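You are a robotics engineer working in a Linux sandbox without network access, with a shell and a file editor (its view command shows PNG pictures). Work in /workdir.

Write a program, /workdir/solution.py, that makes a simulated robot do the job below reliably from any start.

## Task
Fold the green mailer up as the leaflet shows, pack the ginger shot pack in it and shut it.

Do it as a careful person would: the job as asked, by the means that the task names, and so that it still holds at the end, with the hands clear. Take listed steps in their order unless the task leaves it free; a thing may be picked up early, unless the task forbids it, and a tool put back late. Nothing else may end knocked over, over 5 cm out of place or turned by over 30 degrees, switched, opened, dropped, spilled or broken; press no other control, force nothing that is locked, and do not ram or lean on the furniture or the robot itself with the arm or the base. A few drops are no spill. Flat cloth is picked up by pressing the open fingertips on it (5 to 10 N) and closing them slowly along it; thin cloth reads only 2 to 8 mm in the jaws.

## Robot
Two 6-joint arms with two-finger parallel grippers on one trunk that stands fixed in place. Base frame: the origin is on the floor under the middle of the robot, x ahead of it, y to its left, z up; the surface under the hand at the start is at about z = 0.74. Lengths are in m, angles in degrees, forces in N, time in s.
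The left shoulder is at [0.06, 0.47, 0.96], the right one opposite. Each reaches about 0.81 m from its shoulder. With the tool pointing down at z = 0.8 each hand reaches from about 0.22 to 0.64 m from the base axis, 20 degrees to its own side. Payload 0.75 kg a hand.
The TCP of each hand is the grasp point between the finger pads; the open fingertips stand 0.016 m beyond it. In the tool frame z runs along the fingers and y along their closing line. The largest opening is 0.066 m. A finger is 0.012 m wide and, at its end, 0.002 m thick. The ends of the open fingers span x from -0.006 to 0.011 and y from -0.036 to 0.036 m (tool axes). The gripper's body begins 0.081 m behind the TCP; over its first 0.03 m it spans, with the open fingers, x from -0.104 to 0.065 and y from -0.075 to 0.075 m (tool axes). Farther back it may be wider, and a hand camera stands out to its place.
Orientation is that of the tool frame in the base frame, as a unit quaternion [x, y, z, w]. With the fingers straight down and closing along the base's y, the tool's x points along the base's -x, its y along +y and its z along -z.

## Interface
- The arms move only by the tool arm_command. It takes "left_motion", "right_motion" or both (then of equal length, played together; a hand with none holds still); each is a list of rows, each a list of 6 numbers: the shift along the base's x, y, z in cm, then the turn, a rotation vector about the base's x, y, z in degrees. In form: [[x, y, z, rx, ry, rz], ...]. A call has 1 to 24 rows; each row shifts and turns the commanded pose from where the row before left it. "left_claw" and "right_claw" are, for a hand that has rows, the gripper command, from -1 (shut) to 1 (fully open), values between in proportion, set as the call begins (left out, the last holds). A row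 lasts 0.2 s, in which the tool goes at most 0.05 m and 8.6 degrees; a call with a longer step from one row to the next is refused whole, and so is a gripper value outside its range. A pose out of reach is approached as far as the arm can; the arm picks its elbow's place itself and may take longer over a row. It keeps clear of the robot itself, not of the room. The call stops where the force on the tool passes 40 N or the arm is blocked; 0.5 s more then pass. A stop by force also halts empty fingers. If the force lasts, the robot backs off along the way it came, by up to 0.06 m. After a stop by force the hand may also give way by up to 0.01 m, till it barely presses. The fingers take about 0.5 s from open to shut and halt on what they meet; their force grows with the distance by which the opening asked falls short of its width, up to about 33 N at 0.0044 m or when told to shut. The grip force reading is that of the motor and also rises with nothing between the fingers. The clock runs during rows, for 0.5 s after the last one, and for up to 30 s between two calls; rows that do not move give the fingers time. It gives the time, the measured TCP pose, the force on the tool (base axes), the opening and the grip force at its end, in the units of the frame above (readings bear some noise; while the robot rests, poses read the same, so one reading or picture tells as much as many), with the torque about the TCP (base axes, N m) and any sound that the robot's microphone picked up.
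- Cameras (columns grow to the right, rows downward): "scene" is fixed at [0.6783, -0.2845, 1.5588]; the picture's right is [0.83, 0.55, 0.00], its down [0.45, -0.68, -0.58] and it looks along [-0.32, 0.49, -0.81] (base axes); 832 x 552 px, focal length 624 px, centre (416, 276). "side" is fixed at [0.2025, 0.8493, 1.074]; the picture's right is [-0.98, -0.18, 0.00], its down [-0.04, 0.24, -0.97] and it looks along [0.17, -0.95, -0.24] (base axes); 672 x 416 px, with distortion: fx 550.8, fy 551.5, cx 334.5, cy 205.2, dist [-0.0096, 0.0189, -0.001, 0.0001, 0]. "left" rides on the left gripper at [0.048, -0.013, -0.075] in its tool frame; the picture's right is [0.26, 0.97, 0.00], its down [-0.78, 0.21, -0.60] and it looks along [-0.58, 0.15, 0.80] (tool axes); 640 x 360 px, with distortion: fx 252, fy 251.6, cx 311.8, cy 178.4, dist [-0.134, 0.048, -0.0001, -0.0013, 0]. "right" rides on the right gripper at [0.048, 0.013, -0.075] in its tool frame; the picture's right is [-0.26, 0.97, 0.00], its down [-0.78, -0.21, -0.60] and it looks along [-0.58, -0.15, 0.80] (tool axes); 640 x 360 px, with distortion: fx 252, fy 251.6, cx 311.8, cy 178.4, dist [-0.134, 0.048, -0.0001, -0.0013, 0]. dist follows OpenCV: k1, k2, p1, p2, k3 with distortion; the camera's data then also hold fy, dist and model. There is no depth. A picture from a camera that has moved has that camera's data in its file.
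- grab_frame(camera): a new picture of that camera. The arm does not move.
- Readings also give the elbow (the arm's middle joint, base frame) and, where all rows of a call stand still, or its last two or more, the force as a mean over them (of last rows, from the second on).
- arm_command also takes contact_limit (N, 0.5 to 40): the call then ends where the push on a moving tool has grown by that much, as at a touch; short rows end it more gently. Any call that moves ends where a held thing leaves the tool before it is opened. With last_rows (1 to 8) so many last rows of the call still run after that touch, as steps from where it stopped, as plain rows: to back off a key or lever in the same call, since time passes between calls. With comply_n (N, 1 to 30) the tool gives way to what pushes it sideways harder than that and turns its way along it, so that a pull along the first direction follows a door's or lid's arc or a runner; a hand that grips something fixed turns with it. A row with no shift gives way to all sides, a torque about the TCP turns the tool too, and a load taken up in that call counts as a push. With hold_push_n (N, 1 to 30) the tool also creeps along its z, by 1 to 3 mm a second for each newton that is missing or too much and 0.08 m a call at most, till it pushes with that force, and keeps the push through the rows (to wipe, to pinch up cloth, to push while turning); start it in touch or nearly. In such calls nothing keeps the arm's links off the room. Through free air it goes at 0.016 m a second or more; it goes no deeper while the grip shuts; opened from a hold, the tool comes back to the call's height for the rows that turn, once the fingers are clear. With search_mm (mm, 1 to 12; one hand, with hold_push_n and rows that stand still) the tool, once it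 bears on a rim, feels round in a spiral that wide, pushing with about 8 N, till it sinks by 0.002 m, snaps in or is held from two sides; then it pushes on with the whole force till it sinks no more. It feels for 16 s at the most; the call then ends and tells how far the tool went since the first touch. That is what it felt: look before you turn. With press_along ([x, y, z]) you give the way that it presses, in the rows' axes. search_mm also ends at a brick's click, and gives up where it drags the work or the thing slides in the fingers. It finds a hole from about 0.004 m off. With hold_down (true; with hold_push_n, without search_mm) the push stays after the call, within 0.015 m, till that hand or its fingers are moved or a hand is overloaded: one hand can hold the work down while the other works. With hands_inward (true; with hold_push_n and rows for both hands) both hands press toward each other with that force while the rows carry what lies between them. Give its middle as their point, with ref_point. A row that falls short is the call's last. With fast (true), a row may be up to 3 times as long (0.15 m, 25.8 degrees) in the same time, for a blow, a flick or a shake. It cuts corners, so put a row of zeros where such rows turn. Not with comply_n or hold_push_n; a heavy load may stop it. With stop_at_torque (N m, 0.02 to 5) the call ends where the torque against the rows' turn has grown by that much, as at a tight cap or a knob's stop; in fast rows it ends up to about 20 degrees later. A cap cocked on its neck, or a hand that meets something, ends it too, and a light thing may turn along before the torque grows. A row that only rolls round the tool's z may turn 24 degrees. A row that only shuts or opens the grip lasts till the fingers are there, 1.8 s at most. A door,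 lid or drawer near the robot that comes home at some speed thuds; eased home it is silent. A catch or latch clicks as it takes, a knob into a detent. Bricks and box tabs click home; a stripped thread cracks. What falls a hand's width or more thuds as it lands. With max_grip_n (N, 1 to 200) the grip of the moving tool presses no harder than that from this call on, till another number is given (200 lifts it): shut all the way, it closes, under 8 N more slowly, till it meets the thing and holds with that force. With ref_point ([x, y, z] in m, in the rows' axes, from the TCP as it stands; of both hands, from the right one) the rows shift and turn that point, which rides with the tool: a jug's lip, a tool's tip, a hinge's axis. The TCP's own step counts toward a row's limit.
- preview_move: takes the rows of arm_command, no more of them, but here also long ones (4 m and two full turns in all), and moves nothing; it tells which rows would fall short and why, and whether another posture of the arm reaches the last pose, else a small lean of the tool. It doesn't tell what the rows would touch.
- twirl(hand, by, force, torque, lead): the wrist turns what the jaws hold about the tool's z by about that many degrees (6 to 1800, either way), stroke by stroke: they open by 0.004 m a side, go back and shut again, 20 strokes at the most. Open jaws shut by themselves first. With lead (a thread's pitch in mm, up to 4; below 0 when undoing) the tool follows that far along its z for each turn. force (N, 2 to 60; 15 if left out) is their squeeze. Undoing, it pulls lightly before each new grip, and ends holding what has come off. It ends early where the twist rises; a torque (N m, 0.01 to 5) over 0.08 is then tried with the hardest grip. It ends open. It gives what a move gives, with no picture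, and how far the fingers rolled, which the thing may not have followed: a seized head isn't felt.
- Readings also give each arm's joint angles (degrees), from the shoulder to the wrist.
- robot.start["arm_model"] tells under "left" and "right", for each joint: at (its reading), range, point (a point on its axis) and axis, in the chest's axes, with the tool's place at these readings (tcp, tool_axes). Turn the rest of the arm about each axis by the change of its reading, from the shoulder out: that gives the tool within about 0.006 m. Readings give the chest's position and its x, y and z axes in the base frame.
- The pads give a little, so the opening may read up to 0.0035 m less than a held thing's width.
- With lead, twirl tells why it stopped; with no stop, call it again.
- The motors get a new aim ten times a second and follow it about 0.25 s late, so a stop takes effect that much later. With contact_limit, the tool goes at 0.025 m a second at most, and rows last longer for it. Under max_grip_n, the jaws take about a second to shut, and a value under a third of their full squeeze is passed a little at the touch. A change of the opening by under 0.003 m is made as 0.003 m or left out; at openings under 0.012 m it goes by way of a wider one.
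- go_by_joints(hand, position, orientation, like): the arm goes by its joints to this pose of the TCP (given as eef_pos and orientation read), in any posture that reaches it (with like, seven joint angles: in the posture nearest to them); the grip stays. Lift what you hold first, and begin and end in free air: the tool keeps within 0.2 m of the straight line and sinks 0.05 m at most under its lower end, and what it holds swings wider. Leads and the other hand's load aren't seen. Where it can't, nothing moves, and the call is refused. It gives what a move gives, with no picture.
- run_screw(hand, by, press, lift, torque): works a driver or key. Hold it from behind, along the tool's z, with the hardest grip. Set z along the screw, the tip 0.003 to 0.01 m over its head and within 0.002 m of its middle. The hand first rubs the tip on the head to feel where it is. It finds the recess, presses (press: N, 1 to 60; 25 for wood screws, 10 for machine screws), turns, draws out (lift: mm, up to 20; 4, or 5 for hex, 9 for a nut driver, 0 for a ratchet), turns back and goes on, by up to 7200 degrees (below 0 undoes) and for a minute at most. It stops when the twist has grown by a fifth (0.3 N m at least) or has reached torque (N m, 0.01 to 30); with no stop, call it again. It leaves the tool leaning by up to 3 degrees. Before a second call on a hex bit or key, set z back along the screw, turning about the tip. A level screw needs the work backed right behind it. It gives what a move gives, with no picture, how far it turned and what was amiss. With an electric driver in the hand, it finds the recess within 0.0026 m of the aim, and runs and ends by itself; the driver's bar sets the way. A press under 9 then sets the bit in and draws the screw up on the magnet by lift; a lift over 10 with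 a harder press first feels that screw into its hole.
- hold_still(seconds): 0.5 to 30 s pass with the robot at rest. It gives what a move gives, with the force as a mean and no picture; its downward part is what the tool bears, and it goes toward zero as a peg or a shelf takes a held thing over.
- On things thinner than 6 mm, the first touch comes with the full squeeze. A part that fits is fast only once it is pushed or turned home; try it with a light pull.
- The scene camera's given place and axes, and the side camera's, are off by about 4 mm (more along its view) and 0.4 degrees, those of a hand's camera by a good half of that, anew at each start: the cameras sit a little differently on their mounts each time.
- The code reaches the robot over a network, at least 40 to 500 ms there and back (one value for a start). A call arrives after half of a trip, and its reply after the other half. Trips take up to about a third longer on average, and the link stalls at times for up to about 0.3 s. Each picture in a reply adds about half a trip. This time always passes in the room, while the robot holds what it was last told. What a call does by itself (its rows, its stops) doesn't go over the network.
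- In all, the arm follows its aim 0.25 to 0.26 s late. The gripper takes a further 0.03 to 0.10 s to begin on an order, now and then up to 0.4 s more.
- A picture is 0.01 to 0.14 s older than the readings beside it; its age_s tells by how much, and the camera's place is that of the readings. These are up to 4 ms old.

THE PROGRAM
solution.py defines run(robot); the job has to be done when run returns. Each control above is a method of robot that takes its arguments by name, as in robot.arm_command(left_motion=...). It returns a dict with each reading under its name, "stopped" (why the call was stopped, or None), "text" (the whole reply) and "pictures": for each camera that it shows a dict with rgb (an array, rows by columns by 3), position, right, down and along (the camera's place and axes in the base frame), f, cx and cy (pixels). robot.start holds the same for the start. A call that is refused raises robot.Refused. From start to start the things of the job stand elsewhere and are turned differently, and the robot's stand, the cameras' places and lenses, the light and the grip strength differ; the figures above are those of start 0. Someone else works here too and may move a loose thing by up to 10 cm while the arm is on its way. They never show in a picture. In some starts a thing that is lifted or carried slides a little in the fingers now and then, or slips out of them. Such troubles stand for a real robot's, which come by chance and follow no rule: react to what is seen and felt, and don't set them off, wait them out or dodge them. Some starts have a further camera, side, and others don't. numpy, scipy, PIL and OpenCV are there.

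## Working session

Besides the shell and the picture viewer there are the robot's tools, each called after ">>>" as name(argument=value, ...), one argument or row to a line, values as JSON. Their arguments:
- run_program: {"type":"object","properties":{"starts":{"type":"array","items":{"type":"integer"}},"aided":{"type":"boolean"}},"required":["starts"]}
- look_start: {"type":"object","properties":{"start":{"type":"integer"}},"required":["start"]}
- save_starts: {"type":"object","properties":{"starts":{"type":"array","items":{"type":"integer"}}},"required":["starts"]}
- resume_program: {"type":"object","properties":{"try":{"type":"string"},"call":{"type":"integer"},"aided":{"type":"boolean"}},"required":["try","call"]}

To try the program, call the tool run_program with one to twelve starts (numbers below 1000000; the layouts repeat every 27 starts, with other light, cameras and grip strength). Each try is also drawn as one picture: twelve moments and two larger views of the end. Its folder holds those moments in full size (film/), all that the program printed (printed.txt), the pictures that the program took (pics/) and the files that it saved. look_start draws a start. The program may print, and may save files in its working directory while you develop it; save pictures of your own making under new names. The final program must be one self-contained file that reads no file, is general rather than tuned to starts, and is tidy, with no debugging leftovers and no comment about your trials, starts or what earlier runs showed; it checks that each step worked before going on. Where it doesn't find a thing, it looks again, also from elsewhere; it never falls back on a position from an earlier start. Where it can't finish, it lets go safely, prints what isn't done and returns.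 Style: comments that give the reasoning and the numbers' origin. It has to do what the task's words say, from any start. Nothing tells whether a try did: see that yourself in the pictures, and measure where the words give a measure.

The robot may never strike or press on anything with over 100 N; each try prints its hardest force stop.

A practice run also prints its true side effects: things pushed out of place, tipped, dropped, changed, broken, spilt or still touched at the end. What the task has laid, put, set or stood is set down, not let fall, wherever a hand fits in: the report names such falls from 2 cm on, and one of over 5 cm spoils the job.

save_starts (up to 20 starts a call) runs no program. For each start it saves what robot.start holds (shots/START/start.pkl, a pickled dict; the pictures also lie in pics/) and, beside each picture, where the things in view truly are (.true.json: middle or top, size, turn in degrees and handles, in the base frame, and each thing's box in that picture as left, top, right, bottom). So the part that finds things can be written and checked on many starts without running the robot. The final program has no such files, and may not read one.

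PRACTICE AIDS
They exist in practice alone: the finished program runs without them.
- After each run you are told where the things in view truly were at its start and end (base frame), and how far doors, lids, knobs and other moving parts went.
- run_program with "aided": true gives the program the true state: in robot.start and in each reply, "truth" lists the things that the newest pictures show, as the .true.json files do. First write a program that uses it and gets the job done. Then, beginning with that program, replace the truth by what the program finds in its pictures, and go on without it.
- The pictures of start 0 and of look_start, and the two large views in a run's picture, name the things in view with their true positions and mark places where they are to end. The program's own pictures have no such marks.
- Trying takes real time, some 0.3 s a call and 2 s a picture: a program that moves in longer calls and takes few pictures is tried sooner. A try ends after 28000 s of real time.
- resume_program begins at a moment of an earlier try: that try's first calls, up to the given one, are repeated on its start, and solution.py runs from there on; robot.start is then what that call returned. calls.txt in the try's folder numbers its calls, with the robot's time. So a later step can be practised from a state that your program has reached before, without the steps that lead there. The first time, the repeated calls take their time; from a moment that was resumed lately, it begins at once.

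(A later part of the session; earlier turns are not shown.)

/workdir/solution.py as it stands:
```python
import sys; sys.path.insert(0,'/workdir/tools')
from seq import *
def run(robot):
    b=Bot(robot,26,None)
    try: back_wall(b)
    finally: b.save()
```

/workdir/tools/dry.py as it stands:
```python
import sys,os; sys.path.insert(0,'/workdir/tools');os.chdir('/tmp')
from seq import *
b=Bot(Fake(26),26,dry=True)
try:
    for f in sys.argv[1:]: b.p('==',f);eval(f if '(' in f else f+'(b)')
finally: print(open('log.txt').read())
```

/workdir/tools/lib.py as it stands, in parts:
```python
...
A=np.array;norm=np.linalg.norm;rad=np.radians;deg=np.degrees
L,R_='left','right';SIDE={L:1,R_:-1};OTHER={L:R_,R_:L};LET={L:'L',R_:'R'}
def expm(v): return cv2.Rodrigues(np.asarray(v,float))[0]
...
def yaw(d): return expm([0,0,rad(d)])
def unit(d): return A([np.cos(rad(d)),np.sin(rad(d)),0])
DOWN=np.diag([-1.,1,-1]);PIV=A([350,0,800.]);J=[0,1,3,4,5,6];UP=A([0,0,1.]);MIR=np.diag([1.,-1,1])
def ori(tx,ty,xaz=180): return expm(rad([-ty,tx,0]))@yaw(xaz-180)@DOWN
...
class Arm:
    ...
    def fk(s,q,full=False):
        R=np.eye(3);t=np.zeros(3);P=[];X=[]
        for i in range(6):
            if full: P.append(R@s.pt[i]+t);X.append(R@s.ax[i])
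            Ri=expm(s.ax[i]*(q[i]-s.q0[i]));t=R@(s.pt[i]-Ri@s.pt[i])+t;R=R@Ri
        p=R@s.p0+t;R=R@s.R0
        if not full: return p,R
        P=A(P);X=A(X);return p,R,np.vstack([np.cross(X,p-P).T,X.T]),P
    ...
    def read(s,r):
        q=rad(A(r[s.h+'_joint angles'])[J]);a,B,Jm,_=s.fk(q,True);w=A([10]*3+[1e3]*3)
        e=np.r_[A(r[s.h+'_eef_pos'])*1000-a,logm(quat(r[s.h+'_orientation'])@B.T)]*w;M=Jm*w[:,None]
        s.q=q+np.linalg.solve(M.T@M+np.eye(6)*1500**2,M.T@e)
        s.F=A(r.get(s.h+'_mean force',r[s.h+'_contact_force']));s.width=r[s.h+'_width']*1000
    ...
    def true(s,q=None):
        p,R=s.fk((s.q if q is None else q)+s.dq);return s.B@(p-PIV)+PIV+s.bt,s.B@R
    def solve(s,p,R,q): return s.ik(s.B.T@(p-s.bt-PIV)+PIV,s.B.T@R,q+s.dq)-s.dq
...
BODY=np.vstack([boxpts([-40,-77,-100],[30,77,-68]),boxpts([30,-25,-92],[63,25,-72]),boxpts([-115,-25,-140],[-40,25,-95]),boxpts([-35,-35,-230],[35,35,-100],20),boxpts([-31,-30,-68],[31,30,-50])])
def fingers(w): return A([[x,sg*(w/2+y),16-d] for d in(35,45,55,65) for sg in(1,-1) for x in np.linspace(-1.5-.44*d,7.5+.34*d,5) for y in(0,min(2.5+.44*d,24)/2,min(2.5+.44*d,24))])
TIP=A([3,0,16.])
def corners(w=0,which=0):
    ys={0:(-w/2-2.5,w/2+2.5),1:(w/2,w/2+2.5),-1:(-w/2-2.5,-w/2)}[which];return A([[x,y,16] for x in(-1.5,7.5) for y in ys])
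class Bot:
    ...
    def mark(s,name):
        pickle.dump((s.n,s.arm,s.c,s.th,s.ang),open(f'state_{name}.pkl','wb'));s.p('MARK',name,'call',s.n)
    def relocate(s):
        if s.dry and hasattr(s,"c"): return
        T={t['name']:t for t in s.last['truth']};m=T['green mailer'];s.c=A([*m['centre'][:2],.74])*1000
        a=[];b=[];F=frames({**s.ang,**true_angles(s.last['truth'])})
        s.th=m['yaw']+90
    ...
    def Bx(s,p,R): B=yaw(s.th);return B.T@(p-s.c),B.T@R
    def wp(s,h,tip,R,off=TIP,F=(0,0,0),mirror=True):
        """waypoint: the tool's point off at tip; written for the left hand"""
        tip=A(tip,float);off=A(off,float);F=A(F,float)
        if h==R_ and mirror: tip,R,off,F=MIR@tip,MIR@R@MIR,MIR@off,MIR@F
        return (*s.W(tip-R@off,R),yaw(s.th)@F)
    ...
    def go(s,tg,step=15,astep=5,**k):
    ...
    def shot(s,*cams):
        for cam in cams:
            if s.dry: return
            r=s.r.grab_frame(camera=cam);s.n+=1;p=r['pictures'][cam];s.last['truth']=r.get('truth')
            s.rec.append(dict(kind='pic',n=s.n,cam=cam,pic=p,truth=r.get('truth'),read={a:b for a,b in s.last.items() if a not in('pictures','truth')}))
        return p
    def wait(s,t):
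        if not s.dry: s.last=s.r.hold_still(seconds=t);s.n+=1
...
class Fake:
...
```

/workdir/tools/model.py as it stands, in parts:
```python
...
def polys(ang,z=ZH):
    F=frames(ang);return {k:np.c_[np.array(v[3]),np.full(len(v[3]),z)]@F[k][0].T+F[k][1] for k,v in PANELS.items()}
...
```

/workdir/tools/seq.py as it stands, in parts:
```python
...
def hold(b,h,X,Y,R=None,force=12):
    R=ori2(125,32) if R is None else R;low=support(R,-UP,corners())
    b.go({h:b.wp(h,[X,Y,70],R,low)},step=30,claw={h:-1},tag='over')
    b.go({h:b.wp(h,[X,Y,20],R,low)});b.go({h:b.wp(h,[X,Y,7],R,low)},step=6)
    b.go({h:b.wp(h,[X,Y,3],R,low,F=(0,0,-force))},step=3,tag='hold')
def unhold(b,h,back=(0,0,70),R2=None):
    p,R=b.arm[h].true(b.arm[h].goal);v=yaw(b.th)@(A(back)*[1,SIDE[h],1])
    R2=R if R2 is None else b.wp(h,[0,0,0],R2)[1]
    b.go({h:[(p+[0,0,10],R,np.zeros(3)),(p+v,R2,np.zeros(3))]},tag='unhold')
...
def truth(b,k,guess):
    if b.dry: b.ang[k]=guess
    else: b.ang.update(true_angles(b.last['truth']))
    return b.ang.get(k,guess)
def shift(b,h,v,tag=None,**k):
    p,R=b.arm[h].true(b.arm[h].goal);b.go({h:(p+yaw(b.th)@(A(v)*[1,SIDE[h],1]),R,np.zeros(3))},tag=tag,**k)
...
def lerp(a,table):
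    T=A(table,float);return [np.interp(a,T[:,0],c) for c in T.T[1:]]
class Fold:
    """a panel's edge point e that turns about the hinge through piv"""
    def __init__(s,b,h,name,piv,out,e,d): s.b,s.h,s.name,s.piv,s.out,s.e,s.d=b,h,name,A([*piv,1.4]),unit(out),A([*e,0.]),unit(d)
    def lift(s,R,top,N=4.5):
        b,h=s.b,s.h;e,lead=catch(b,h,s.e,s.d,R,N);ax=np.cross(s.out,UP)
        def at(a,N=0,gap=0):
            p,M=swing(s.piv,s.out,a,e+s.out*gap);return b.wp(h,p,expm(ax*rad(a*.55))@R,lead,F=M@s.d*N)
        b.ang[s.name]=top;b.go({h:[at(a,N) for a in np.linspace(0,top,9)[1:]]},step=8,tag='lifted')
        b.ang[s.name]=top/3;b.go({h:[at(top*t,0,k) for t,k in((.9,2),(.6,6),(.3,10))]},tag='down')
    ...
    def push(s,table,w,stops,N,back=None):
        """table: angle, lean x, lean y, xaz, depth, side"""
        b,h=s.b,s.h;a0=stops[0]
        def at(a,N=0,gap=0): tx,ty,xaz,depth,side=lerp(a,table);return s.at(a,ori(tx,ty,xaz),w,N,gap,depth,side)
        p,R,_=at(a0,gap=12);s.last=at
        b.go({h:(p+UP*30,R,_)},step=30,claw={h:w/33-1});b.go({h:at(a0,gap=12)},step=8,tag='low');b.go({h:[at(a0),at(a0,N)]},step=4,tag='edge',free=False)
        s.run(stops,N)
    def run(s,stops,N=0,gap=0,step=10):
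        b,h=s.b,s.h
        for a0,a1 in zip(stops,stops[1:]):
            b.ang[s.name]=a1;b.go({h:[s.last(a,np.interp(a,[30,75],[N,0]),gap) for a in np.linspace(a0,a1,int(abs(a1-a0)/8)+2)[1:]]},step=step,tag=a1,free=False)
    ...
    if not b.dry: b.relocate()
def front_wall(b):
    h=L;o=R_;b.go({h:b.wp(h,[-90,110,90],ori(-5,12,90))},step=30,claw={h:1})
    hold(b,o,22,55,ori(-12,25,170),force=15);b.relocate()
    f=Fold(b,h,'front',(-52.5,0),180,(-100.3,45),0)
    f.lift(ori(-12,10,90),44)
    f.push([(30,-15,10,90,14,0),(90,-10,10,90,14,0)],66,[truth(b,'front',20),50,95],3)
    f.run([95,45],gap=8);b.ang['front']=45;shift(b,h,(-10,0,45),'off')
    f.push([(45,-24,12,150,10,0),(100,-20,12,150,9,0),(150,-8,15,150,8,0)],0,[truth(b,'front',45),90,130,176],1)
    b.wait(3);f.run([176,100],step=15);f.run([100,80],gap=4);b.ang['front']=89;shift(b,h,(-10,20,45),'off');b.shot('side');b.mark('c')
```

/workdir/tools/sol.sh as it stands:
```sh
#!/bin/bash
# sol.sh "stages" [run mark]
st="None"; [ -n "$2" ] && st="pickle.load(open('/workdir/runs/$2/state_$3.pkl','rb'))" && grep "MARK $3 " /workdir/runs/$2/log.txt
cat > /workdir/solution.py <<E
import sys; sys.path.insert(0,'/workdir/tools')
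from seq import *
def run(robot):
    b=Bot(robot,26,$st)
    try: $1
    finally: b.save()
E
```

View /workdir/view/a.png

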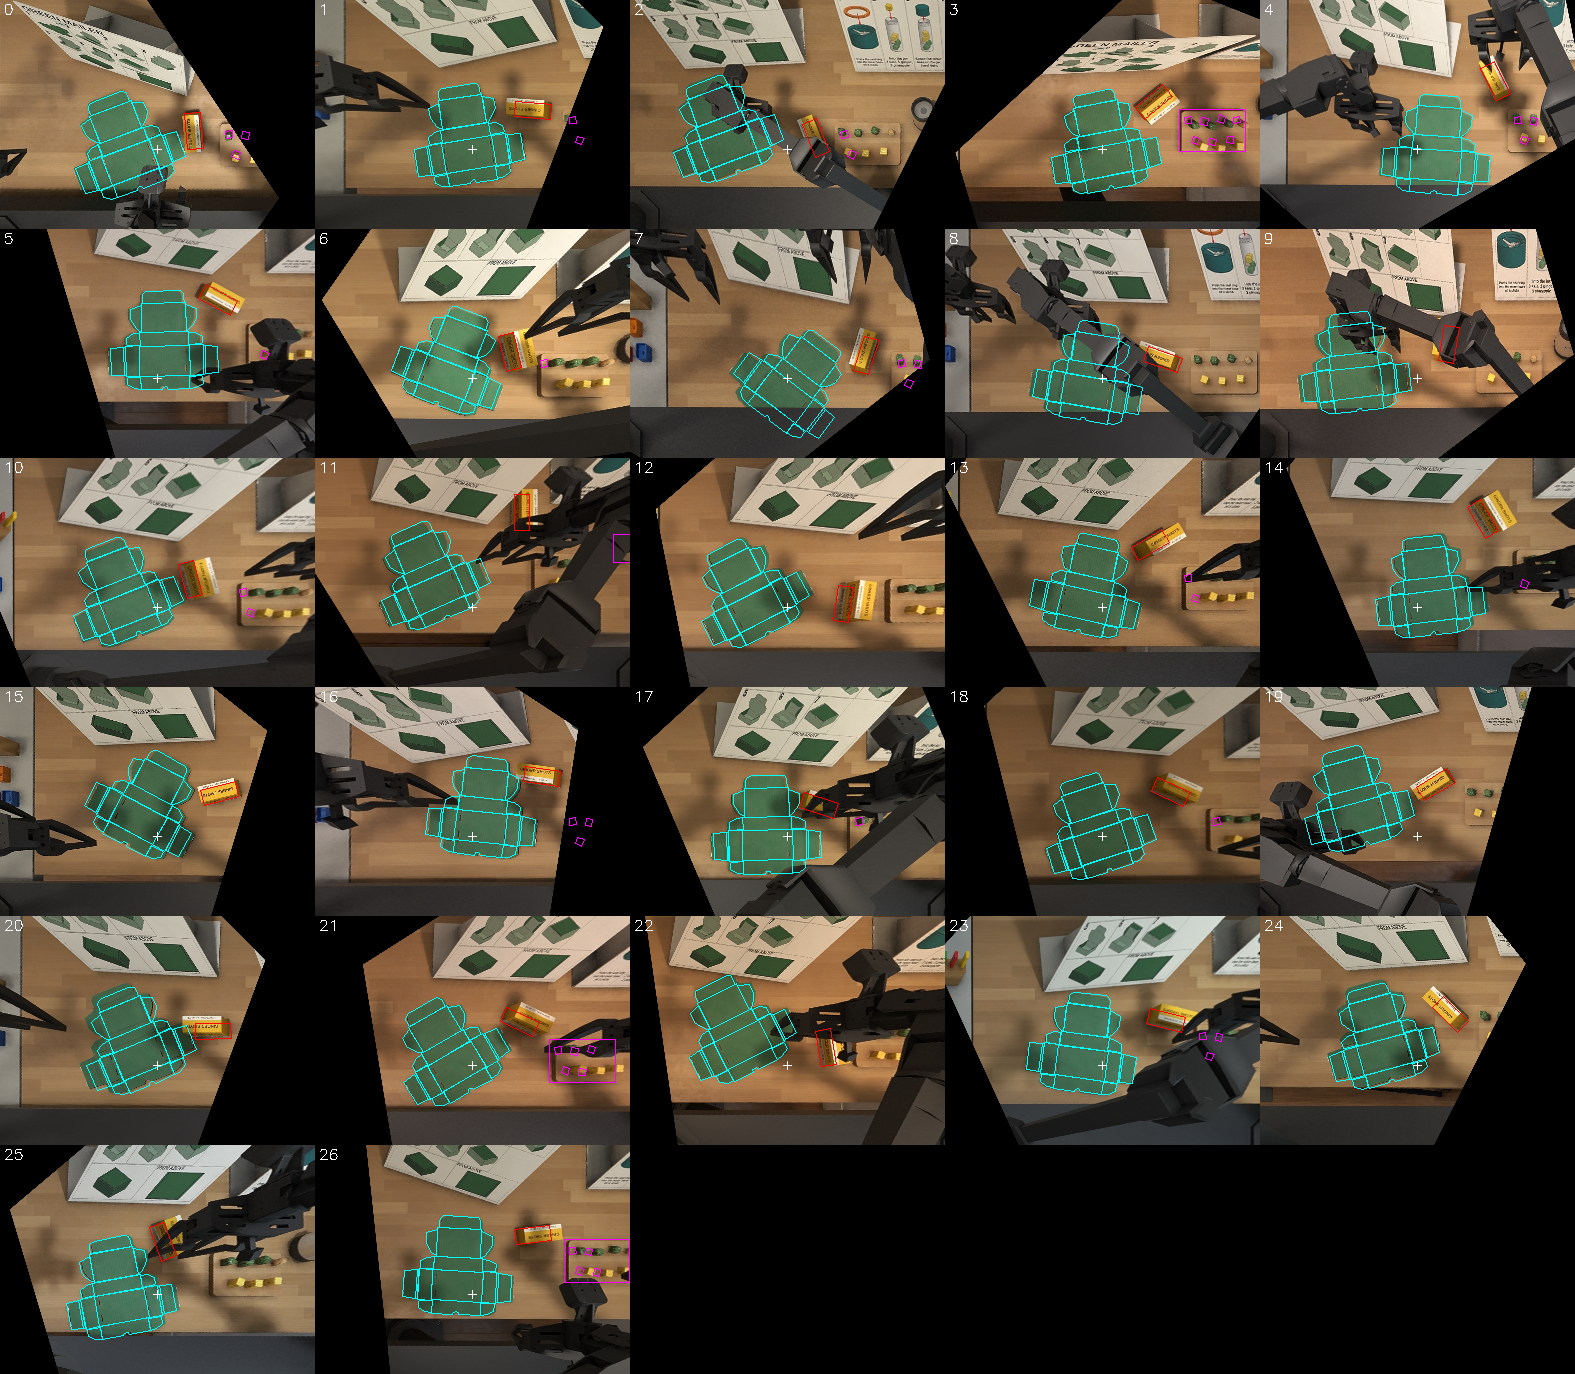

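```bash
cd /workdir; python3 - <<'E'
s=open('tools/seq.py').read()
a=s.index("def front_wall(b):")
s=s[:a]+'''def front_wall(b):
    h=L;o=R_;b.go({h:b.wp(h,[-90,110,90],ori(-5,12,90))},step=30,claw={h:1})
    hold(b,o,13,62,ori(-13,38,175),force=15);b.relocate()
    f=Fold(b,h,'front',(-52.5,0),180,(-100.3,50),0)
    f.lift(ori(-12,12,90),40,turn=.4)
    f.push([(30,-15,12,90,14,0),(90,-12,12,90,14,0)],66,[truth(b,'front',18),50,95],3)
    f.run([95,45],gap=8);b.ang['front']=45;shift(b,h,(-10,0,45),'off')
    f.push([(45,-22,12,90,10,0),(100,-20,12,80,9,0),(150,-14,16,30,8,0)],0,[truth(b,'front',45),90,130,176],1)
    b.wait(3);f.run([176,100],step=15);f.run([100,80],gap=4);b.ang['front']=89;shift(b,h,(-10,20,45),'off');b.shot('side');b.mark('c')
def ear(b,h,fb,table,top,r=39,z=16):
    """fb: -1 the front ear, 1 the back ear"""
    name=('fear' if fb<0 else 'bear')+LET[h];piv=A([52.5*fb,85,0])
    def at(g,gap=0):
        tx,ty,xaz=lerp(g,table);R=ori(tx,ty,xaz);u=unit(90+fb*g);n=unit(90+fb*(g+90))
        C=np.vstack([corners(),[[x,y,16-d] for d in(10,20,30) for x in(-1.5-.44*d,7.5+.34*d) for y in(-2.5-.44*d,2.5+.44*d)]]);V=(C-TIP)@R.T
        lead=(V[V[:,2]+z<38]@n).max();return b.wp(h,piv+u*r-n*(1.5+lead+gap)+UP*z,R)
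    p,R,F=at(0,12);b.go({h:(p+UP*55,R,F)},step=30,claw={h:-1},tag='over');b.go({h:at(0,12)},tag='low')
    for g0,g1 in((0,45),(45,90),(90,125),(125,top)):
        b.ang[name]=g1;b.go({h:[at(g) for g in np.linspace(g0,g1,6)[1:]]},step=8,tag=g1,free=False)
    b.wait(2);b.shot('side');b.ang[name]=85
    b.go({h:[at(g,k) for g,k in((top-20,0),(top-40,0),(95,0),(80,3),(72,8))]},tag='back');shift(b,h,(0,10,50),'off')
FRONT=[(0,-10,18,60),(90,-5,20,30),(160,0,15,20)]
BACK=[(0,0,35,60),(45,-12,28,5),(90,-18,16,0),(150,-22,8,0)]
def ears(b,h):
    ear(b,h,-1,FRONT,160);ear(b,h,1,BACK,155)
'''
s=s.replace("def lift(s,R,top,N=4.5):","def lift(s,R,top,N=4.5,turn=.55):").replace("expm(ax*rad(a*.55))","expm(ax*rad(a*turn))")
open('tools/seq.py','w').write(s)
E
sed -i "s/^try:/if os.environ.get('S'): exec(os.environ['S'])\ntry:/" tools/dry.py
S="b.c=A([385,50,740.]);b.th=0;b.ang={'back':89};b.dry=1;b.go({h:b.wp(h,[-20,135,70],ori2(95,18,180)) for h in SIDE})" python3 tools/dry.py front_wall "ears(b,L)" 2>&1| cut -c1-150 | grep -v None
```

```text
== front_wall
over r 5 table 84 hands 92 reach 445 wrist 19 minx 354 l:tuck 78 r:wingR* 16 56 19 -4
hold r 4 table 17 hands 129 reach 447 wrist 16 minx 318 l:tuck 78 r:wingR 1 80 16 -29
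near l 3 table 61 hands 43 reach 394 wrist 25 minx 209 l:front* 35 r:wingR 1 -13 25 -24
edge l 5 table 60 hands 39 reach 397 wrist 25 minx 214 l:front* 31 r:wingR 1 -13 26 -25
seat l 2 table 59 hands 39 reach 397 wrist 26 minx 218 l:front* 31 r:wingR 1 -13 26 -25
  stall -0.0 z 0.0 free 5.2
lifted l 9 table 62 hands 35 reach 441 wrist 27 minx 222 l:lid 26 r:wingR 1 11 46 -49
down l 4 table 72 hands 36 reach 438 wrist 30 minx 220 l:lid 29 r:wingR 1 -3 30 -34
low l 4 table 62 hands 49 reach 389 wrist 24 minx 207 l:front* 25 r:wingR 1 -21 24 -15
edge l 4 table 60 hands 41 reach 394 wrist 24 minx 211 l:front* 17 r:wingR 1 -20 24 -18
50 l 5 table 64 hands 41 reach 404 wrist 25 minx 220 l:front* 16 r:wingR 1 -15 28 -26
95 l 6 table 85 hands 45 reach 431 wrist 29 minx 246 l:wingL 15 r:wingR 1 -8 34 -35
45 l 7 table 84 hands 50 reach 425 wrist 28 minx 232 l:wingL 20 r:wingR 1 -16 28 -23
off l 4 table 95 hands 60 reach 399 wrist 30 minx 253 l:front* 35 r:wingR 1 -14 35 -24
low l 4 table 75 hands 85 reach 372 wrist 25 minx 178 l:front* 33 r:wingR 1 -44 25 11
edge l 5 table 66 hands 75 reach 374 wrist 24 minx 179 l:front* 22 r:wingR 1 -45 24 11
90 l 6 table 71 hands 63 reach 392 wrist 24 minx 187 l:front* 22 r:wingR 1 -32 26 -14
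130 l 10 table 81 hands 48 reach 402 wrist 24 minx 225 l:front* 23 r:wingR 1 -17 24 -64
176 l 8 table 54 hands 35 reach 415 wrist 22 minx 229 l:wingL 24 r:wingR 1 -6 22 -97
100 l 16 table 59 hands 35 reach 413 wrist 22 minx 227 l:front* 25 r:wingR 1 -30 26 -19
80 l 3 table 86 hands 64 reach 394 wrist 26 minx 212 l:front* 28 r:wingR 1 -34 26 -10
off l 4 table 98 hands 80 reach 382 wrist 27 minx 218 l:front* 39 r:wingR 1 -29 31 -15
MARK c call 0
== ears(b,L)
over l 5 table 119 hands 121 reach 358 wrist 24 minx 285 l:fearL* 69 r:wingR 1 8 24 -82
low l 4 table 64 hands 131 reach 322 wrist 14 minx 203 l:fearL* 23 r:wingR 1 18 14 -92
45 l 7 table 64 hands 115 reach 362 wrist 15 minx 210 l:fearL* 12 r:wingR 1 23 22 -117
90 l 5 table 64 hands 90 reach 394 wrist 23 minx 267 l:fearL* 9 r:wingR 1 23 27 -131
125 l 5 table 66 hands 63 reach 420 wrist 29 minx 290 l:fearL* 6 r:wingR 1 16 33 -127
160 l 5 table 68 hands 42 reach 437 wrist 35 minx 291 l:fearL* 2 r:wingR 1 13 39 -125
back l 6 table 65 hands 53 reach 429 wrist 25 minx 276 l:fearL* 4 r:wingR 1 24 25 -128
off l 4 table 77 hands 112 reach 374 wrist 26 minx 277 l:wingL 18 r:wingR 1 18 32 -122
over l 7 table 103 hands 135 reach 451 wrist 34 minx 350 l:wingL* 3 r:wingR 1 41 48 -126
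low l 4 table 48 hands 152 reach 450 wrist 44 minx 379 l:bearL* 19 r:wingR 1 47 44 -134

Traceback (most recent call last):
  File "/workdir/tools/dry.py", line 6, in <module>
    for f in sys.argv[1:]: b.p('==',f);eval(f if '(' in f else f+'(b)')
                                       ~~~~^^^^^^^^^^^^^^^^^^^^^^^^^^^^
  File "<string>", line 1, in <module>
  File "/workdir/tools/seq.py", line 115, in ears
    ear(b,h,-1,FRONT,160);ear(b,h,1,BACK,155)
                          ~~~^^^^^^^^^^^^^^^^
  File "/workdir/tools/seq.py", line 109, in ear
    b.ang[name]=g1;b.go({h:[at(g) for g in np.linspace(g0,g1,6)[1:]]},step=8,tag=g1,free=False)
                   ~~~~^^^^^^^^^^^^^^^^^^^^^^^^^^^^^^^^^^^^^^^^^^^^^^^^^^^^^^^^^^^^^^^^^^^^^^^^
  File "/workdir/tools/lib.py", line 115, in go
    if (q<a.lim[:,0]+.04).any() or (q>a.lim[:,1]-.04).any() or norm(a.true(q)[0]-p)>1: raise Far(f'{h} {i} {deg(q)} {p}')
                                                                                       ^^^^^^^^^^^^^^^^^^^^^^^^^^^^^^^^^^
lib.Far: left 3 [  30.1   33.   109.8   52.4   27.9 -176.1] [425.4 182.4 769.9]
```

```bash
cd /workdir; cat > tools/search.py <<'E'
import sys,os; sys.path.insert(0,'/workdir/tools');os.chdir('/tmp')
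from seq import *
from scipy.spatial import cKDTree
b=Bot(Fake(26),26,dry=True);b.c=A([385,50,740.]);b.th=0
def cloud(angs,skip=()):
    pts=[]
    for ang in angs:
        for k,P in polys(ang).items():
            if k in skip: continue
            e=np.vstack([np.linspace(a,c,int(norm(a-c)/5)+2) for a,c in zip(P,np.roll(P,-1,0))]);pts+=[P.mean(0)+(e-P.mean(0))*t for t in np.linspace(1,.1,8)]
    return np.vstack(pts)
def points(h,tip,R,w=0,off=TIP):
    p,Rw,_=b.wp(h,tip,R,off);p,Rw=b.Bx(p,Rw);return np.vstack([BODY,fingers(w)])@Rw.T+p
def search(h,tip,angs,ok=lambda R:True,w=0,other=None,skip=(),off=TIP,lim=45,n=6,xs=range(0,360,15),cap=25):
    T1=cKDTree(cloud(angs));T2=cKDTree(cloud(angs,skip));T3=cKDTree(other) if other is not None else None;res=[];a=b.arm[h];nb=len(BODY)
    for tx in range(-lim,lim+1,5):
        for ty in range(-lim,lim+1,5):
            if np.hypot(tx,ty)>lim+1: continue
            for xaz in xs:
                R=ori(tx,ty,xaz)
                if not ok(R): continue
                t=tip(R) if callable(tip) else tip;P=points(h,t,R,w,off);c=P[:nb,2].min()
                if c<8: continue
                Wp=P@yaw(b.th).T+b.c;low=Wp[Wp[:,2]<850]
                if len(low): c=min(c,low[:,0].min()-180)
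                c=min(c,cap,T2.query(P[nb:],distance_upper_bound=30)[0].min()*1.5)
                if c>6: c=min(c,T1.query(P[:nb:2],distance_upper_bound=30)[0].min())
                if c>6 and T3: c=min(c,T3.query(P[::2],distance_upper_bound=50)[0].min()-8)
                if c>6: res.append((c,tx,ty,xaz,t))
    res.sort(key=lambda r:-r[0]+np.hypot(r[1],r[2])*.05);out={}
    for c,tx,ty,xaz,t in res:
        if xaz//30 in out: continue
        p,R,_=b.wp(h,t,ori(tx,ty,xaz),off);q=a.solve(p,R,a.solve(p,DOWN,a.q0));q[5]=(q[5]+np.pi)%(2*np.pi)-np.pi
        X=a.fk(q,True)[3]
        if norm(a.true(q)[0]-p)>1 or abs(deg(q[5]))>165 or deg(q[4])<14 or deg(q[4])>110 or norm(X[4]-X[1])>570: continue
        out[xaz//30]=f'[{tx},{ty},{xaz}] c{c:.0f} J({" ".join(f"{v:.0f}" for v in deg(q[3:]))})'
        if len(out)>=n: break
    print('  '+'; '.join(out.values()))
E
cat > /tmp/s1.py <<'E'
import sys; sys.path.insert(0,'/workdir/tools')
from search import *
for tip in((10,60,4),(10,40,4),(5,75,4)):
    print('holder front',tip);search(R_,tip,[{'back':89,'front':a} for a in(0,90,130,172)],skip=('base',))
st={'back':89,'front':89,'fearL':85}
def eartip(fb,g,r=39,z=16):
    def f(R):
        u=unit(90+fb*g);n=unit(90+fb*(g+90));C=np.vstack([corners(),[[x,y,16-d] for d in(10,20,30) for x in(-1.5-.44*d,7.5+.34*d) for y in(-2.5-.44*d,2.5+.44*d)]]);V=(C-TIP)@R.T
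        return A([52.5*fb,85,0])+u*r-n*(1.5+(V[V[:,2]+z<38]@n).max())+UP*z
    return f
for g in(0,30,60,90,120,150):
    n=unit(90+g+90);print('back ear',g);search(L,eartip(1,g),[{**st,'bearL':g}],lambda R:-R[:,2]@n<.17,skip=('bearL','base','outerL','fearL'))
E
time python3 /tmp/s1.py
```

```text
holder front (10, 60, 4)
  [-20,0,0] c7 J(-20 51 -106); [-5,40,180] c8 J(74 25 -17); [-15,-5,345] c6 J(-15 62 -127)
holder front (10, 40, 4)
  [-20,0,0] c7 J(-19 54 -106); [-15,-5,345] c6 J(-14 67 -127)
holder front (5, 75, 4)
  [-5,35,180] c10 J(61 24 -4); [0,40,165] c10 J(70 31 -29); [0,40,0] c9 J(72 30 165); [-5,30,300] c7 J(45 25 132); [5,45,120] c7 J(76 38 -79); [0,40,285] c7 J(72 31 89)
back ear 0
  [0,35,210] c25 J(48 43 15); [0,35,300] c25 J(48 43 104); [5,35,240] c25 J(45 49 48); [5,35,285] c25 J(45 49 93); [25,25,195] c25 J(29 76 26); [20,30,60] c25 J(34 68 -116)
back ear 30
  [-15,30,255] c25 J(68 20 39); [-15,30,300] c25 J(69 20 83); [-15,30,330] c25 J(68 20 114); [-5,35,270] c25 J(60 34 62); [-20,30,105] c25 J(89 15 -131); [-20,30,120] c25 J(88 16 -115)
back ear 60
  [-25,10,15] c25 J(-47 17 -80); [-25,10,165] c25 J(-44 17 66); [-25,10,300] c25 J(-47 17 -155); [-30,10,180] c25 J(-72 16 110); [-15,30,270] c25 J(75 18 50); [-15,30,330] c25 J(76 17 109)
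back ear 90
  [-25,0,15] c25 J(-45 32 -79); [-25,0,30] c25 J(-44 33 -64); [-25,0,315] c25 J(-44 33 -139); [-20,15,180] c25 J(-18 16 59); [-25,5,330] c24 J(-46 26 -123); [-15,35,150] c25 J(91 20 -83)
back ear 120
  [-20,35,180] c25 J(113 16 -74); [-20,-5,0] c24 J(-33 45 -105); [-25,35,165] c25 J(142 18 -117); [-20,35,300] c24 J(117 17 43); [-25,35,30] c22 J(-215 18 106); [-20,35,345] c22 J(118 17 87)
back ear 150
  [-25,0,0] c20 J(-39 39 -99); [-30,15,195] c19 J(-64 17 122); [-30,5,345] c17 J(-52 30 -99); [-30,-5,30] c15 J(-47 45 -61); [-30,0,315] c13 J(-49 37 -133); [-35,0,210] c13 J(-60 37 132)
real	0m28.906s
user	0m28.017s
sys	0m0.131s
```

```bash
cd /workdir; python3 - <<'E'
s=open('tools/seq.py').read()
s=s.replace("hold(b,o,13,62,ori(-13,38,175),force=15)","hold(b,o,6,68,ori(-6,35,180),force=17)").replace("(-100.3,50),0)","(-100.3,40),0)")
s=s.replace("BACK=[(0,0,35,60),(45,-12,28,5),(90,-18,16,0),(150,-22,8,0)]","BACK=[(0,3,35,55),(20,-6,28,40),(40,-14,15,28),(60,-21,4,18),(90,-24,0,10),(150,-25,0,0)]")
s=s.replace("FRONT=[(0,-10,18,60),(90,-5,20,30),(160,0,15,20)]","FRONT=[(0,-10,8,60),(90,-5,12,40),(160,5,8,20)]")
s=s.replace("(45,-22,12,90,10,0),(100,-20,12,80,9,0)","(45,-16,8,75,10,0),(100,-18,8,70,9,0)").replace("(150,-14,16,30,8,0)","(150,-14,12,30,8,0)")
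s=s.replace("    ear(b,h,-1,FRONT,160);ear(b,h,1,BACK,155)","""    ear(b,h,-1,FRONT,160);b.go({h:b.wp(h,[0,175,80],ori(0,25,55))},step=25);ear(b,h,1,BACK,155)
def all_ears(b):
    ears(b,L);b.mark('d');b.go({L:b.wp(L,[-20,170,90],ori(0,15,120))},step=25);unhold(b,R_,(-10,20,70))
    b.go({R_:b.wp(R_,[-60,150,90],ori(0,10,120))},step=25);b.go({R_:b.wp(R_,[-60,150,90],FRONT_R)},step=25)
    hold(b,L,-5,40,ori(-8,22,120),force=12);ears(b,R_);b.mark('e')
FRONT_R=ori(-10,8,60)""")
open('tools/seq.py','w').write(s)
E
S="b.c=A([385,50,740.]);b.th=0;b.ang={'back':89};b.dry=1;b.go({h:b.wp(h,[-20,135,70],ori2(95,18,180)) for h in SIDE})" python3 tools/dry.py front_wall "all_ears" 2>&1| cut -c1-150 | grep -v None
```

```text
== front_wall
over r 4 table 94 hands 94 reach 459 wrist 29 minx 355 l:tuck 78 r:tuck 12 46 29 12
hold r 5 table 27 hands 127 reach 460 wrist 24 minx 325 l:tuck 78 r:wingR 1 59 24 -2
near l 3 table 61 hands 48 reach 402 wrist 27 minx 209 l:front* 35 r:wingR 2 -13 27 -23
edge l 5 table 60 hands 43 reach 405 wrist 27 minx 214 l:front* 31 r:wingR 2 -13 27 -25
seat l 2 table 59 hands 43 reach 405 wrist 27 minx 218 l:front* 31 r:wingR 2 -13 27 -25
  stall -0.0 z 0.0 free 5.4
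lifted l 9 table 62 hands 25 reach 448 wrist 28 minx 222 l:lid 26 r:wingR 2 11 46 -48
down l 4 table 72 hands 27 reach 445 wrist 31 minx 220 l:lid 29 r:wingR 2 -3 31 -33
low l 4 table 62 hands 55 reach 397 wrist 25 minx 207 l:front* 25 r:wingR 2 -21 25 -15
edge l 4 table 60 hands 44 reach 402 wrist 25 minx 211 l:front* 17 r:wingR 2 -20 25 -18
50 l 5 table 64 hands 40 reach 412 wrist 26 minx 220 l:front* 16 r:wingR 2 -15 29 -25
95 l 6 table 85 hands 38 reach 439 wrist 31 minx 246 l:wingL 15 r:wingR 2 -8 35 -34
45 l 7 table 84 hands 46 reach 433 wrist 29 minx 232 l:wingL 20 r:wingR 2 -16 29 -23
off l 4 table 95 hands 57 reach 407 wrist 31 minx 253 l:front* 35 r:wingR 2 -15 36 -23
low l 4 table 84 hands 58 reach 401 wrist 33 minx 179 l:front* 34 r:wingR 2 -25 33 -23
edge l 5 table 76 hands 50 reach 403 wrist 32 minx 181 l:front* 23 r:wingR 2 -26 32 -23
90 l 6 table 80 hands 46 reach 416 wrist 33 minx 192 l:front* 24 r:wingR 2 -25 34 -32
130 l 10 table 82 hands 29 reach 423 wrist 31 minx 223 l:front* 24 r:wingR 2 -18 31 -66
176 l 9 table 57 hands 21 reach 434 wrist 28 minx 230 l:lid 22 r:wingR 2 -12 28 -91
100 l 16 table 61 hands 21 reach 433 wrist 29 minx 225 l:front* 26 r:wingR 2 -26 34 -33
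80 l 3 table 94 hands 48 reach 418 wrist 34 minx 210 l:front* 29 r:wingR 2 -25 34 -30
off l 4 table 105 hands 60 reach 408 wrist 35 minx 268 l:front* 40 r:wingR 2 -23 39 -33
MARK c call 0
== all_ears
over l 3 table 128 hands 103 reach 380 wrist 35 minx 999 l:fearL* 67 r:wingR 2 -10 35 -63
low l 4 table 73 hands 114 reach 351 wrist 25 minx 203 l:fearL* 21 r:wingR 2 -12 25 -61
45 l 7 table 73 hands 102 reach 384 wrist 26 minx 210 l:fearL* 9 r:wingR 2 -1 30 -87
90 l 5 table 72 hands 79 reach 412 wrist 30 minx 262 l:lid 7 r:wingR 2 5 34 -103
125 l 5 table 73 hands 50 reach 446 wrist 36 minx 286 l:lid 5 r:wingR 2 6 44 -111
160 l 5 table 74 hands 29 reach 469 wrist 45 minx 296 l:wingL 4 r:wingR 2 7 52 -119
back l 8 table 72 hands 33 reach 463 wrist 31 minx 270 l:wingL 5 r:wingR 2 3 31 -98
off l 4 table 85 hands 101 reach 393 wrist 33 minx 272 l:wingL 12 r:wingR 2 2 38 -98
over l 4 table 102 hands 180 reach 460 wrist 44 minx 401 l:wingL* 21 r:wingR 2 40 52 -129
low l 4 table 47 hands 158 reach 459 wrist 47 minx 383 l:bearL* 20 r:wingR 2 45 47 -136
45 l 11 table 48 hands 109 reach 450 wrist 23 minx 280 l:wingL 1 r:wingR 2 -6 23 -112
90 l 9 table 61 hands 77 reach 408 wrist 24 minx 231 l:wingL 2 r:wingR 2 -42 33 -87
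125 l 8 table 61 hands 44 reach 436 wrist 33 minx 229 l:fearL* 1 r:wingR 2 -40 37 -93
155 l 5 table 61 hands 27 reach 457 wrist 37 minx 235 l:fearL* 4 r:wingR 2 -38 39 -99
back l 6 table 61 hands 37 reach 443 wrist 29 minx 230 l:fearL* 3 r:wingR 2 -38 29 -89
off l 4 table 73 hands 95 reach 397 wrist 30 minx 250 l:wingL 9 r:wingR 2 -32 34 -97
MARK d call 0
unhold r 10 table 29 hands 163 reach 460 wrist 24 minx 323 l:tuck 52 r:wingR 1 49 28 8
over l 5 table 119 hands 77 reach 434 wrist 34 minx 352 l:tuck 3 r:wingR 83 13 34 -26
hold l 3 table 52 hands 79 reach 431 wrist 25 minx 287 l:tuck 0 r:wingR 83 19 25 -33
over r 2 table 128 hands 72 reach 427 wrist 41 minx 999 l:wingL 2 r:fearR* 67 -4 41 -54
low r 4 table 73 hands 59 reach 426 wrist 33 minx 203 l:wingL 2 r:fearR* 21 -6 33 -53
45 r 7 table 73 hands 41 reach 453 wrist 33 minx 210 l:wingL 2 r:fearR* 9 2 36 -75
90 r 5 table 72 hands 20 reach 480 wrist 37 minx 262 l:wingL 2 r:lid 7 8 40 -90
125 r 5 table 73 hands 4 reach 515 wrist 43 minx 286 l:wingL 2 r:lid 5 10 51 -101
160 r 5 table 74 hands 4 reach 539 wrist 53 minx 296 l:wingL 2 r:wingR 4 13 60 -110
back r 8 table 72 hands 4 reach 533 wrist 38 minx 270 l:wingL 2 r:wingR 5 6 38 -85
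off r 4 table 85 hands 33 reach 460 wrist 39 minx 272 l:wingL 2 r:wingR 12 6 43 -86
over r 4 table 102 hands 97 reach 500 wrist 41 minx 401 l:wingL 2 r:wingR* 21 45 49 -117
low r 4 table 47 hands 76 reach 500 wrist 44 minx 383 l:wingL 2 r:bearR* 20 49 44 -123
45 r 11 table 48 hands 40 reach 492 wrist 28 minx 280 l:wingL 2 r:wingR 1 -5 30 -99
90 r 9 table 61 hands 18 reach 484 wrist 32 minx 231 l:wingL 2 r:wingR 2 -28 43 -89
125 r 8 table 61 hands 5 reach 514 wrist 43 minx 229 l:wingL 2 r:fearR* 1 -27 48 -96
155 r 5 table 61 hands 2 reach 535 wrist 49 minx 235 l:wingL 2 r:fearR* 4 -26 51 -103
back r 6 table 61 hands 3 reach 521 wrist 38 minx 230 l:wingL 2 r:fearR* 3 -25 38 -89
off r 4 table 73 hands 32 reach 468 wrist 39 minx 250 l:wingL 2 r:wingR 9 -22 42 -93
MARK e call 0
```

```bash
cd /workdir; python3 - <<'E'
s=open('tools/seq.py').read()
a=s.index("FRONT=[")
s=s[:a]+'''FRONT=[(0,-10,8,60),(90,-12,10,30),(160,-8,5,10)]
BACK=[(0,5,38,60),(20,-4,36,50),(35,-16,24,30),(50,-24,10,15),(90,-24,0,5),(150,-25,0,0)]
def ears(b,h):
    o=OTHER[h];b.go({h:b.wp(h,[0,175,80],ori(0,20,90))},step=25)
    hold(b,o,-20,165,ori(0,20,150),force=14);b.relocate()
    ear(b,h,1,BACK,155);ear(b,h,-1,FRONT,160);b.go({h:b.wp(h,[-20,170,80],ori(0,15,120))},step=25);unhold(b,o,(0,0,70));b.mark('d'+LET[h])
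'''
s=s.replace("b.go({h:[at(g,k) for g,k in((top-20,0),(top-40,0),(95,0),(80,3),(72,8))]},tag='back');shift(b,h,(0,10,50),'off')","b.go({h:[at(g,k) for g,k in((top-20,0),(top-40,0),(100,0),(85,3))]},tag='back');shift(b,h,(-15,10,50),'off')")
s=s.replace("shift(b,h,(-10,20,45),'off');b.shot('side');b.mark('c')","shift(b,h,(-10,20,45),'off');b.shot('side');unhold(b,o,(-20,50,60));b.mark('c')")
open('tools/seq.py','w').write(s)
E
S="b.c=A([385,50,740.]);b.th=0;b.ang={'back':89};b.dry=1;b.go({h:b.wp(h,[-20,135,70],ori2(95,18,180)) for h in SIDE})" python3 tools/dry.py front_wall "ears(b,L)" "ears(b,R_)" 2>&1| cut -c1-150 | grep -v None | tail -44; tools/sol.sh "drag(b,(340,105),12);back_wall(b);back_wall2(b);drag(b,(385,50),0);b.mark('b2');front_wall(b);ears(b,L);ears(b,R_)"
```

```text
MARK c call 0
== ears(b,L)
over r 7 table 91 hands 208 reach 426 wrist 28 minx 347 l:tuck 60 r:wingR 45 26 40 -3
hold r 4 table 53 hands 233 reach 423 wrist 32 minx 303 l:tuck 60 r:wingR 16 32 32 -10
over l 7 table 100 hands 236 reach 461 wrist 44 minx 406 l:wingL* 24 r:wingR 16 44 55 -128
low l 4 table 45 hands 230 reach 462 wrist 50 minx 384 l:bearL* 22 r:wingR 16 48 50 -134
45 l 16 table 41 hands 170 reach 452 wrist 13 minx 267 l:wingL 2 r:wingR 16 -17 13 -107
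90 l 9 table 55 hands 134 reach 409 wrist 16 minx 232 l:wingL 9 r:wingR 16 -42 33 -92
125 l 7 table 61 hands 100 reach 436 wrist 34 minx 230 l:front 15 r:wingR 16 -40 37 -95
155 l 5 table 61 hands 83 reach 457 wrist 37 minx 236 l:lid 8 r:wingR 16 -38 39 -99
back l 6 table 61 hands 88 reach 450 wrist 30 minx 232 l:lid 13 r:wingR 16 -43 30 -90
off l 4 table 73 hands 145 reach 396 wrist 31 minx 236 l:wingL 22 r:wingR 16 -38 35 -96
over l 12 table 112 hands 154 reach 385 wrist 35 minx 293 l:fearL* 50 r:wingR 16 -10 35 -63
low l 4 table 73 hands 171 reach 351 wrist 25 minx 203 l:fearL* 21 r:wingR 16 -12 25 -61
45 l 8 table 72 hands 154 reach 377 wrist 25 minx 209 l:fearL* 8 r:wingR 16 -9 27 -83
90 l 5 table 69 hands 134 reach 396 wrist 27 minx 258 l:fearL* 6 r:wingR 16 -9 27 -98
125 l 5 table 69 hands 111 reach 425 wrist 29 minx 281 l:fearL* 4 r:wingR 16 -9 35 -107
160 l 5 table 71 hands 92 reach 447 wrist 36 minx 294 l:fearL* 2 r:wingR 16 -9 42 -114
back l 7 table 69 hands 98 reach 442 wrist 27 minx 275 l:fearL* 2 r:wingR 16 -9 27 -97
off l 4 table 82 hands 143 reach 387 wrist 28 minx 274 l:fearL* 19 r:wingR 16 -8 33 -97
unhold r 8 table 55 hands 201 reach 427 wrist 32 minx 303 l:tuck 46 r:wingR 17 26 41 -3
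MARK dL call 0
== ears(b,R_)
over l 7 table 120 hands 194 reach 379 wrist 41 minx 358 l:tuck 44 r:tuck 60 23 41 -18
hold l 4 table 53 hands 233 reach 370 wrist 32 minx 303 l:wingL 16 r:tuck 60 31 32 -28
over r 7 table 100 hands 236 reach 500 wrist 42 minx 406 l:wingL 16 r:wingR* 24 49 51 -116
low r 4 table 45 hands 230 reach 500 wrist 47 minx 384 l:wingL 16 r:bearR* 22 54 47 -122
45 r 16 table 41 hands 170 reach 491 wrist 16 minx 267 l:wingL 16 r:wingR 2 -16 21 -94
90 r 9 table 55 hands 134 reach 485 wrist 24 minx 232 l:wingL 16 r:wingR 9 -28 43 -94
125 r 7 table 61 hands 100 reach 514 wrist 44 minx 230 l:wingL 16 r:front 15 -27 48 -98
155 r 5 table 61 hands 83 reach 535 wrist 49 minx 236 l:wingL 16 r:lid 8 -26 51 -103
back r 6 table 61 hands 88 reach 528 wrist 40 minx 232 l:wingL 16 r:lid 13 -28 40 -93
off r 4 table 73 hands 145 reach 471 wrist 41 minx 236 l:wingL 16 r:wingR 22 -26 44 -95
over r 12 table 112 hands 154 reach 459 wrist 41 minx 293 l:wingL 16 r:fearR* 50 -4 41 -54
low r 4 table 73 hands 171 reach 426 wrist 33 minx 203 l:wingL 16 r:fearR* 21 -6 33 -53
45 r 8 table 72 hands 154 reach 448 wrist 33 minx 209 l:wingL 16 r:fearR* 8 -4 34 -74
90 r 5 table 69 hands 134 reach 467 wrist 34 minx 258 l:wingL 16 r:fearR* 6 -4 35 -89
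125 r 5 table 69 hands 111 reach 498 wrist 37 minx 281 l:wingL 16 r:fearR* 4 -3 44 -99
160 r 5 table 71 hands 92 reach 522 wrist 46 minx 294 l:wingL 16 r:fearR* 2 -3 52 -108
back r 7 table 69 hands 98 reach 516 wrist 35 minx 275 l:wingL 16 r:fearR* 2 -4 35 -88
off r 4 table 82 hands 143 reach 458 wrist 36 minx 274 l:wingL 16 r:fearR* 19 -4 39 -87
unhold l 8 table 55 hands 201 reach 375 wrist 32 minx 303 l:wingL 17 r:tuck 46 23 41 -18
MARK dR call 0
```

>>> run_program(
  starts=[26],
  aided=true,
)

```text
start 26: the program crashed; ended at 161 s after 74 calls; force stops 0; side effects: gift is still touched; picture: runs/022_start26/film.png
truly, at the start (base frame, m): green mailer middle [0.358, 0.054, 0.741], turned -93.0 degrees; ginger shot pack middle [0.537, -0.212, 0.758], turned 97.0 degrees; green mailer inside top [0.362, 0.054, 0.743], turned -93.0 degrees; kale wad middle [0.481, -0.35, 0.764], turned -85.0 degrees; pineapple cube middle [0.41, -0.375, 0.764], turned -111.0 degrees; green mailer right inner wall middle [0.35, -0.112, 0.741], turned to 0.0 degrees (shut 90.0, open 0.0); green mailer right wall top middle [0.351, -0.085, 0.741], turned to 0.0 degrees (shut 90.0, open 0.0); kale wad middle [0.477, -0.407, 0.764], turned -98.0 degrees; pineapple cube middle [0.405, -0.435, 0.764], turned -97.0 degrees; green mailer right back ear middle [0.428, -0.057, 0.741], turned to 0.0 degrees (shut 90.0, open 0.0); green mailer right outer wall middle [0.353, -0.058, 0.741], turned to 0.0 degrees (shut 90.0, open 0.0); green mailer front wall middle [0.282, 0.058, 0.741], turned to 0.0 degrees (shut 90.0, open 0.0); small chopping board middle [0.445, -0.435, 0.746], turned -90.0 degrees; green mailer left front ear middle [0.288, 0.165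, 0.741], turned to -0.0 degrees (shut 90.0, open 0.0); green mailer right lid wing middle [0.506, -0.047, 0.741], turned to 0.0 degrees (shut 90.0, open 0.0); green mailer right front ear middle [0.278, -0.05, 0.741], turned to -0.0 degrees (shut 90.0, open 0.0)
truly, at the end (base frame, m): green mailer middle [0.345, 0.058, 0.741], turned -77.0 degrees; ginger shot pack middle [0.537, -0.212, 0.758], turned 97.0 degrees; green mailer inside top [0.349, 0.059, 0.743], turned -77.0 degrees; green mailer right outer wall middle [0.371, -0.052, 0.742], turned to 0.0 degrees (shut 90.0, open 0.0); green mailer right back ear middle [0.433, -0.032, 0.76], turned to -0.2 degrees (shut 90.0, open 0.0); green mailer right wall top middle [0.377, -0.078, 0.742], turned to 0.0 degrees (shut 90.0, open 0.0); green mailer back wall middle [0.41, 0.073, 0.761], turned to 54.7 degrees (shut 90.0, open 0.0); green mailer right inner wall middle [0.383, -0.105, 0.742], turned to 0.1 degrees (shut 90.0, open 0.0); green mailer right front ear middle [0.296, -0.064, 0.742], turned to 1.3 degrees (shut 90.0, open 0.0); green mailer front wall middle [0.271, 0.041, 0.742], turned to 0.0 degrees (shut 90.0, open 0.0); green mailer right lid wing middle [0.474, -0.009, 0.824], turned to 0.0 degrees (shut 90.0, open 0.0); green mailer lid middle [0.452, 0.082, 0.823], turned to 0.6 degrees (shut 90.0, open 0.0); green mailer left front ear middle [0.248, 0.146, 0.742], turned to 0.3 degrees (shut 90.0, open 0.0); green mailer left outer wall middle [0.32, 0.168, 0.742], turned to 0.0 degrees (shut 90.0, open 0.0); green mailer left wall top middle [0.314, 0.194, 0.742], turned to 0.2 degrees (shut 90.0, open 0.0); green mailer left back ear middle [0.385, 0.177, 0.76], turned to -0.7 degrees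 (shut 90.0, open 0.0)
truly, parts that move: green mailer right inner wall turns from 90 (shut) to 0 (open) degrees: 0 at the start, 0 to 0.4 on the way, 0.1 at the end; green mailer right wall top turns from 90 (shut) to 0 (open) degrees: 0 at the start, -0.3 to 0.2 on the way, 0 at the end; green mailer right back ear turns from 90 (shut) to 0 (open) degrees: 0 at the start, -0.2 to 0 on the way, -0.2 at the end; green mailer right outer wall turns from 90 (shut) to 0 (open) degrees: 0 at the start, 0 to 0.7 on the way, 0 at the end; green mailer front wall turns from 90 (shut) to 0 (open) degrees: 0 at the start, 0 to 0 on the way, 0 at the end; green mailer left front ear turns from 90 (shut) to 0 (open) degrees: -0 at the start, -0 to 0.3 on the way, 0.3 at the end; green mailer right lid wing turns from 90 (shut) to 0 (open) degrees: 0 at the start, 0 to 0 on the way, 0 at the end; green mailer right front ear turns from 90 (shut) to 0 (open) degrees: -0 at the start, -0 to 1.4 on the way, 1.3 at the end
Traceback (most recent call last):
  File "solution.py", line 5, in run
    try: drag(b,(340,105),12);back_wall(b);back_wall2(b);drag(b,(385,50),0);b.mark('b2');front_wall(b);ears(b,L);ears(b,R_)
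                                                                                         ~~~~~~~~~~^^^
  File "/workdir/tools/seq.py", line 98, in front_wall
    f.push([(45,-16,8,75,10,0),(100,-18,8,70,9,0),(150,-14,12,30,8,0)],0,[truth(b,'front',45),90,130,176],1)
    ~~~~~~^^^^^^^^^^^^^^^^^^^^^^^^^^^^^^^^^^^^^^^^^^^^^^^^^^^^^^^^^^^^^^^^^^^^^^^^^^^^^^^^^^^^^^^^^^^^^^^^^^
  File "/workdir/tools/seq.py", line 61, in push
    b.go({h:(p+UP*30,R,_)},step=30,claw={h:w/33-1});b.go({h:at(a0,gap=12)},step=8,tag='low');b.go({h:[at(a0),at(a0,N)]},step=4,tag='edge',free=False)
    ~~~~^^^^^^^^^^^^^^^^^^^^^^^^^^^^^^^^^^^^^^^^^^^
  File "/workdir/tools/lib.py", line 118, in go
    return s.play(Q,**k)
           ~~~~~~^^^^^^^
  File "/workdir/tools/lib.py", line 156, in play
    s.last=r=s.r.arm_command(**args,**k);s.n+=1
             ~~~~~~~~~~~~~~~^^^^^^^^^^^^
Refused: row 1 steps farther than a row can; nothing moved
```

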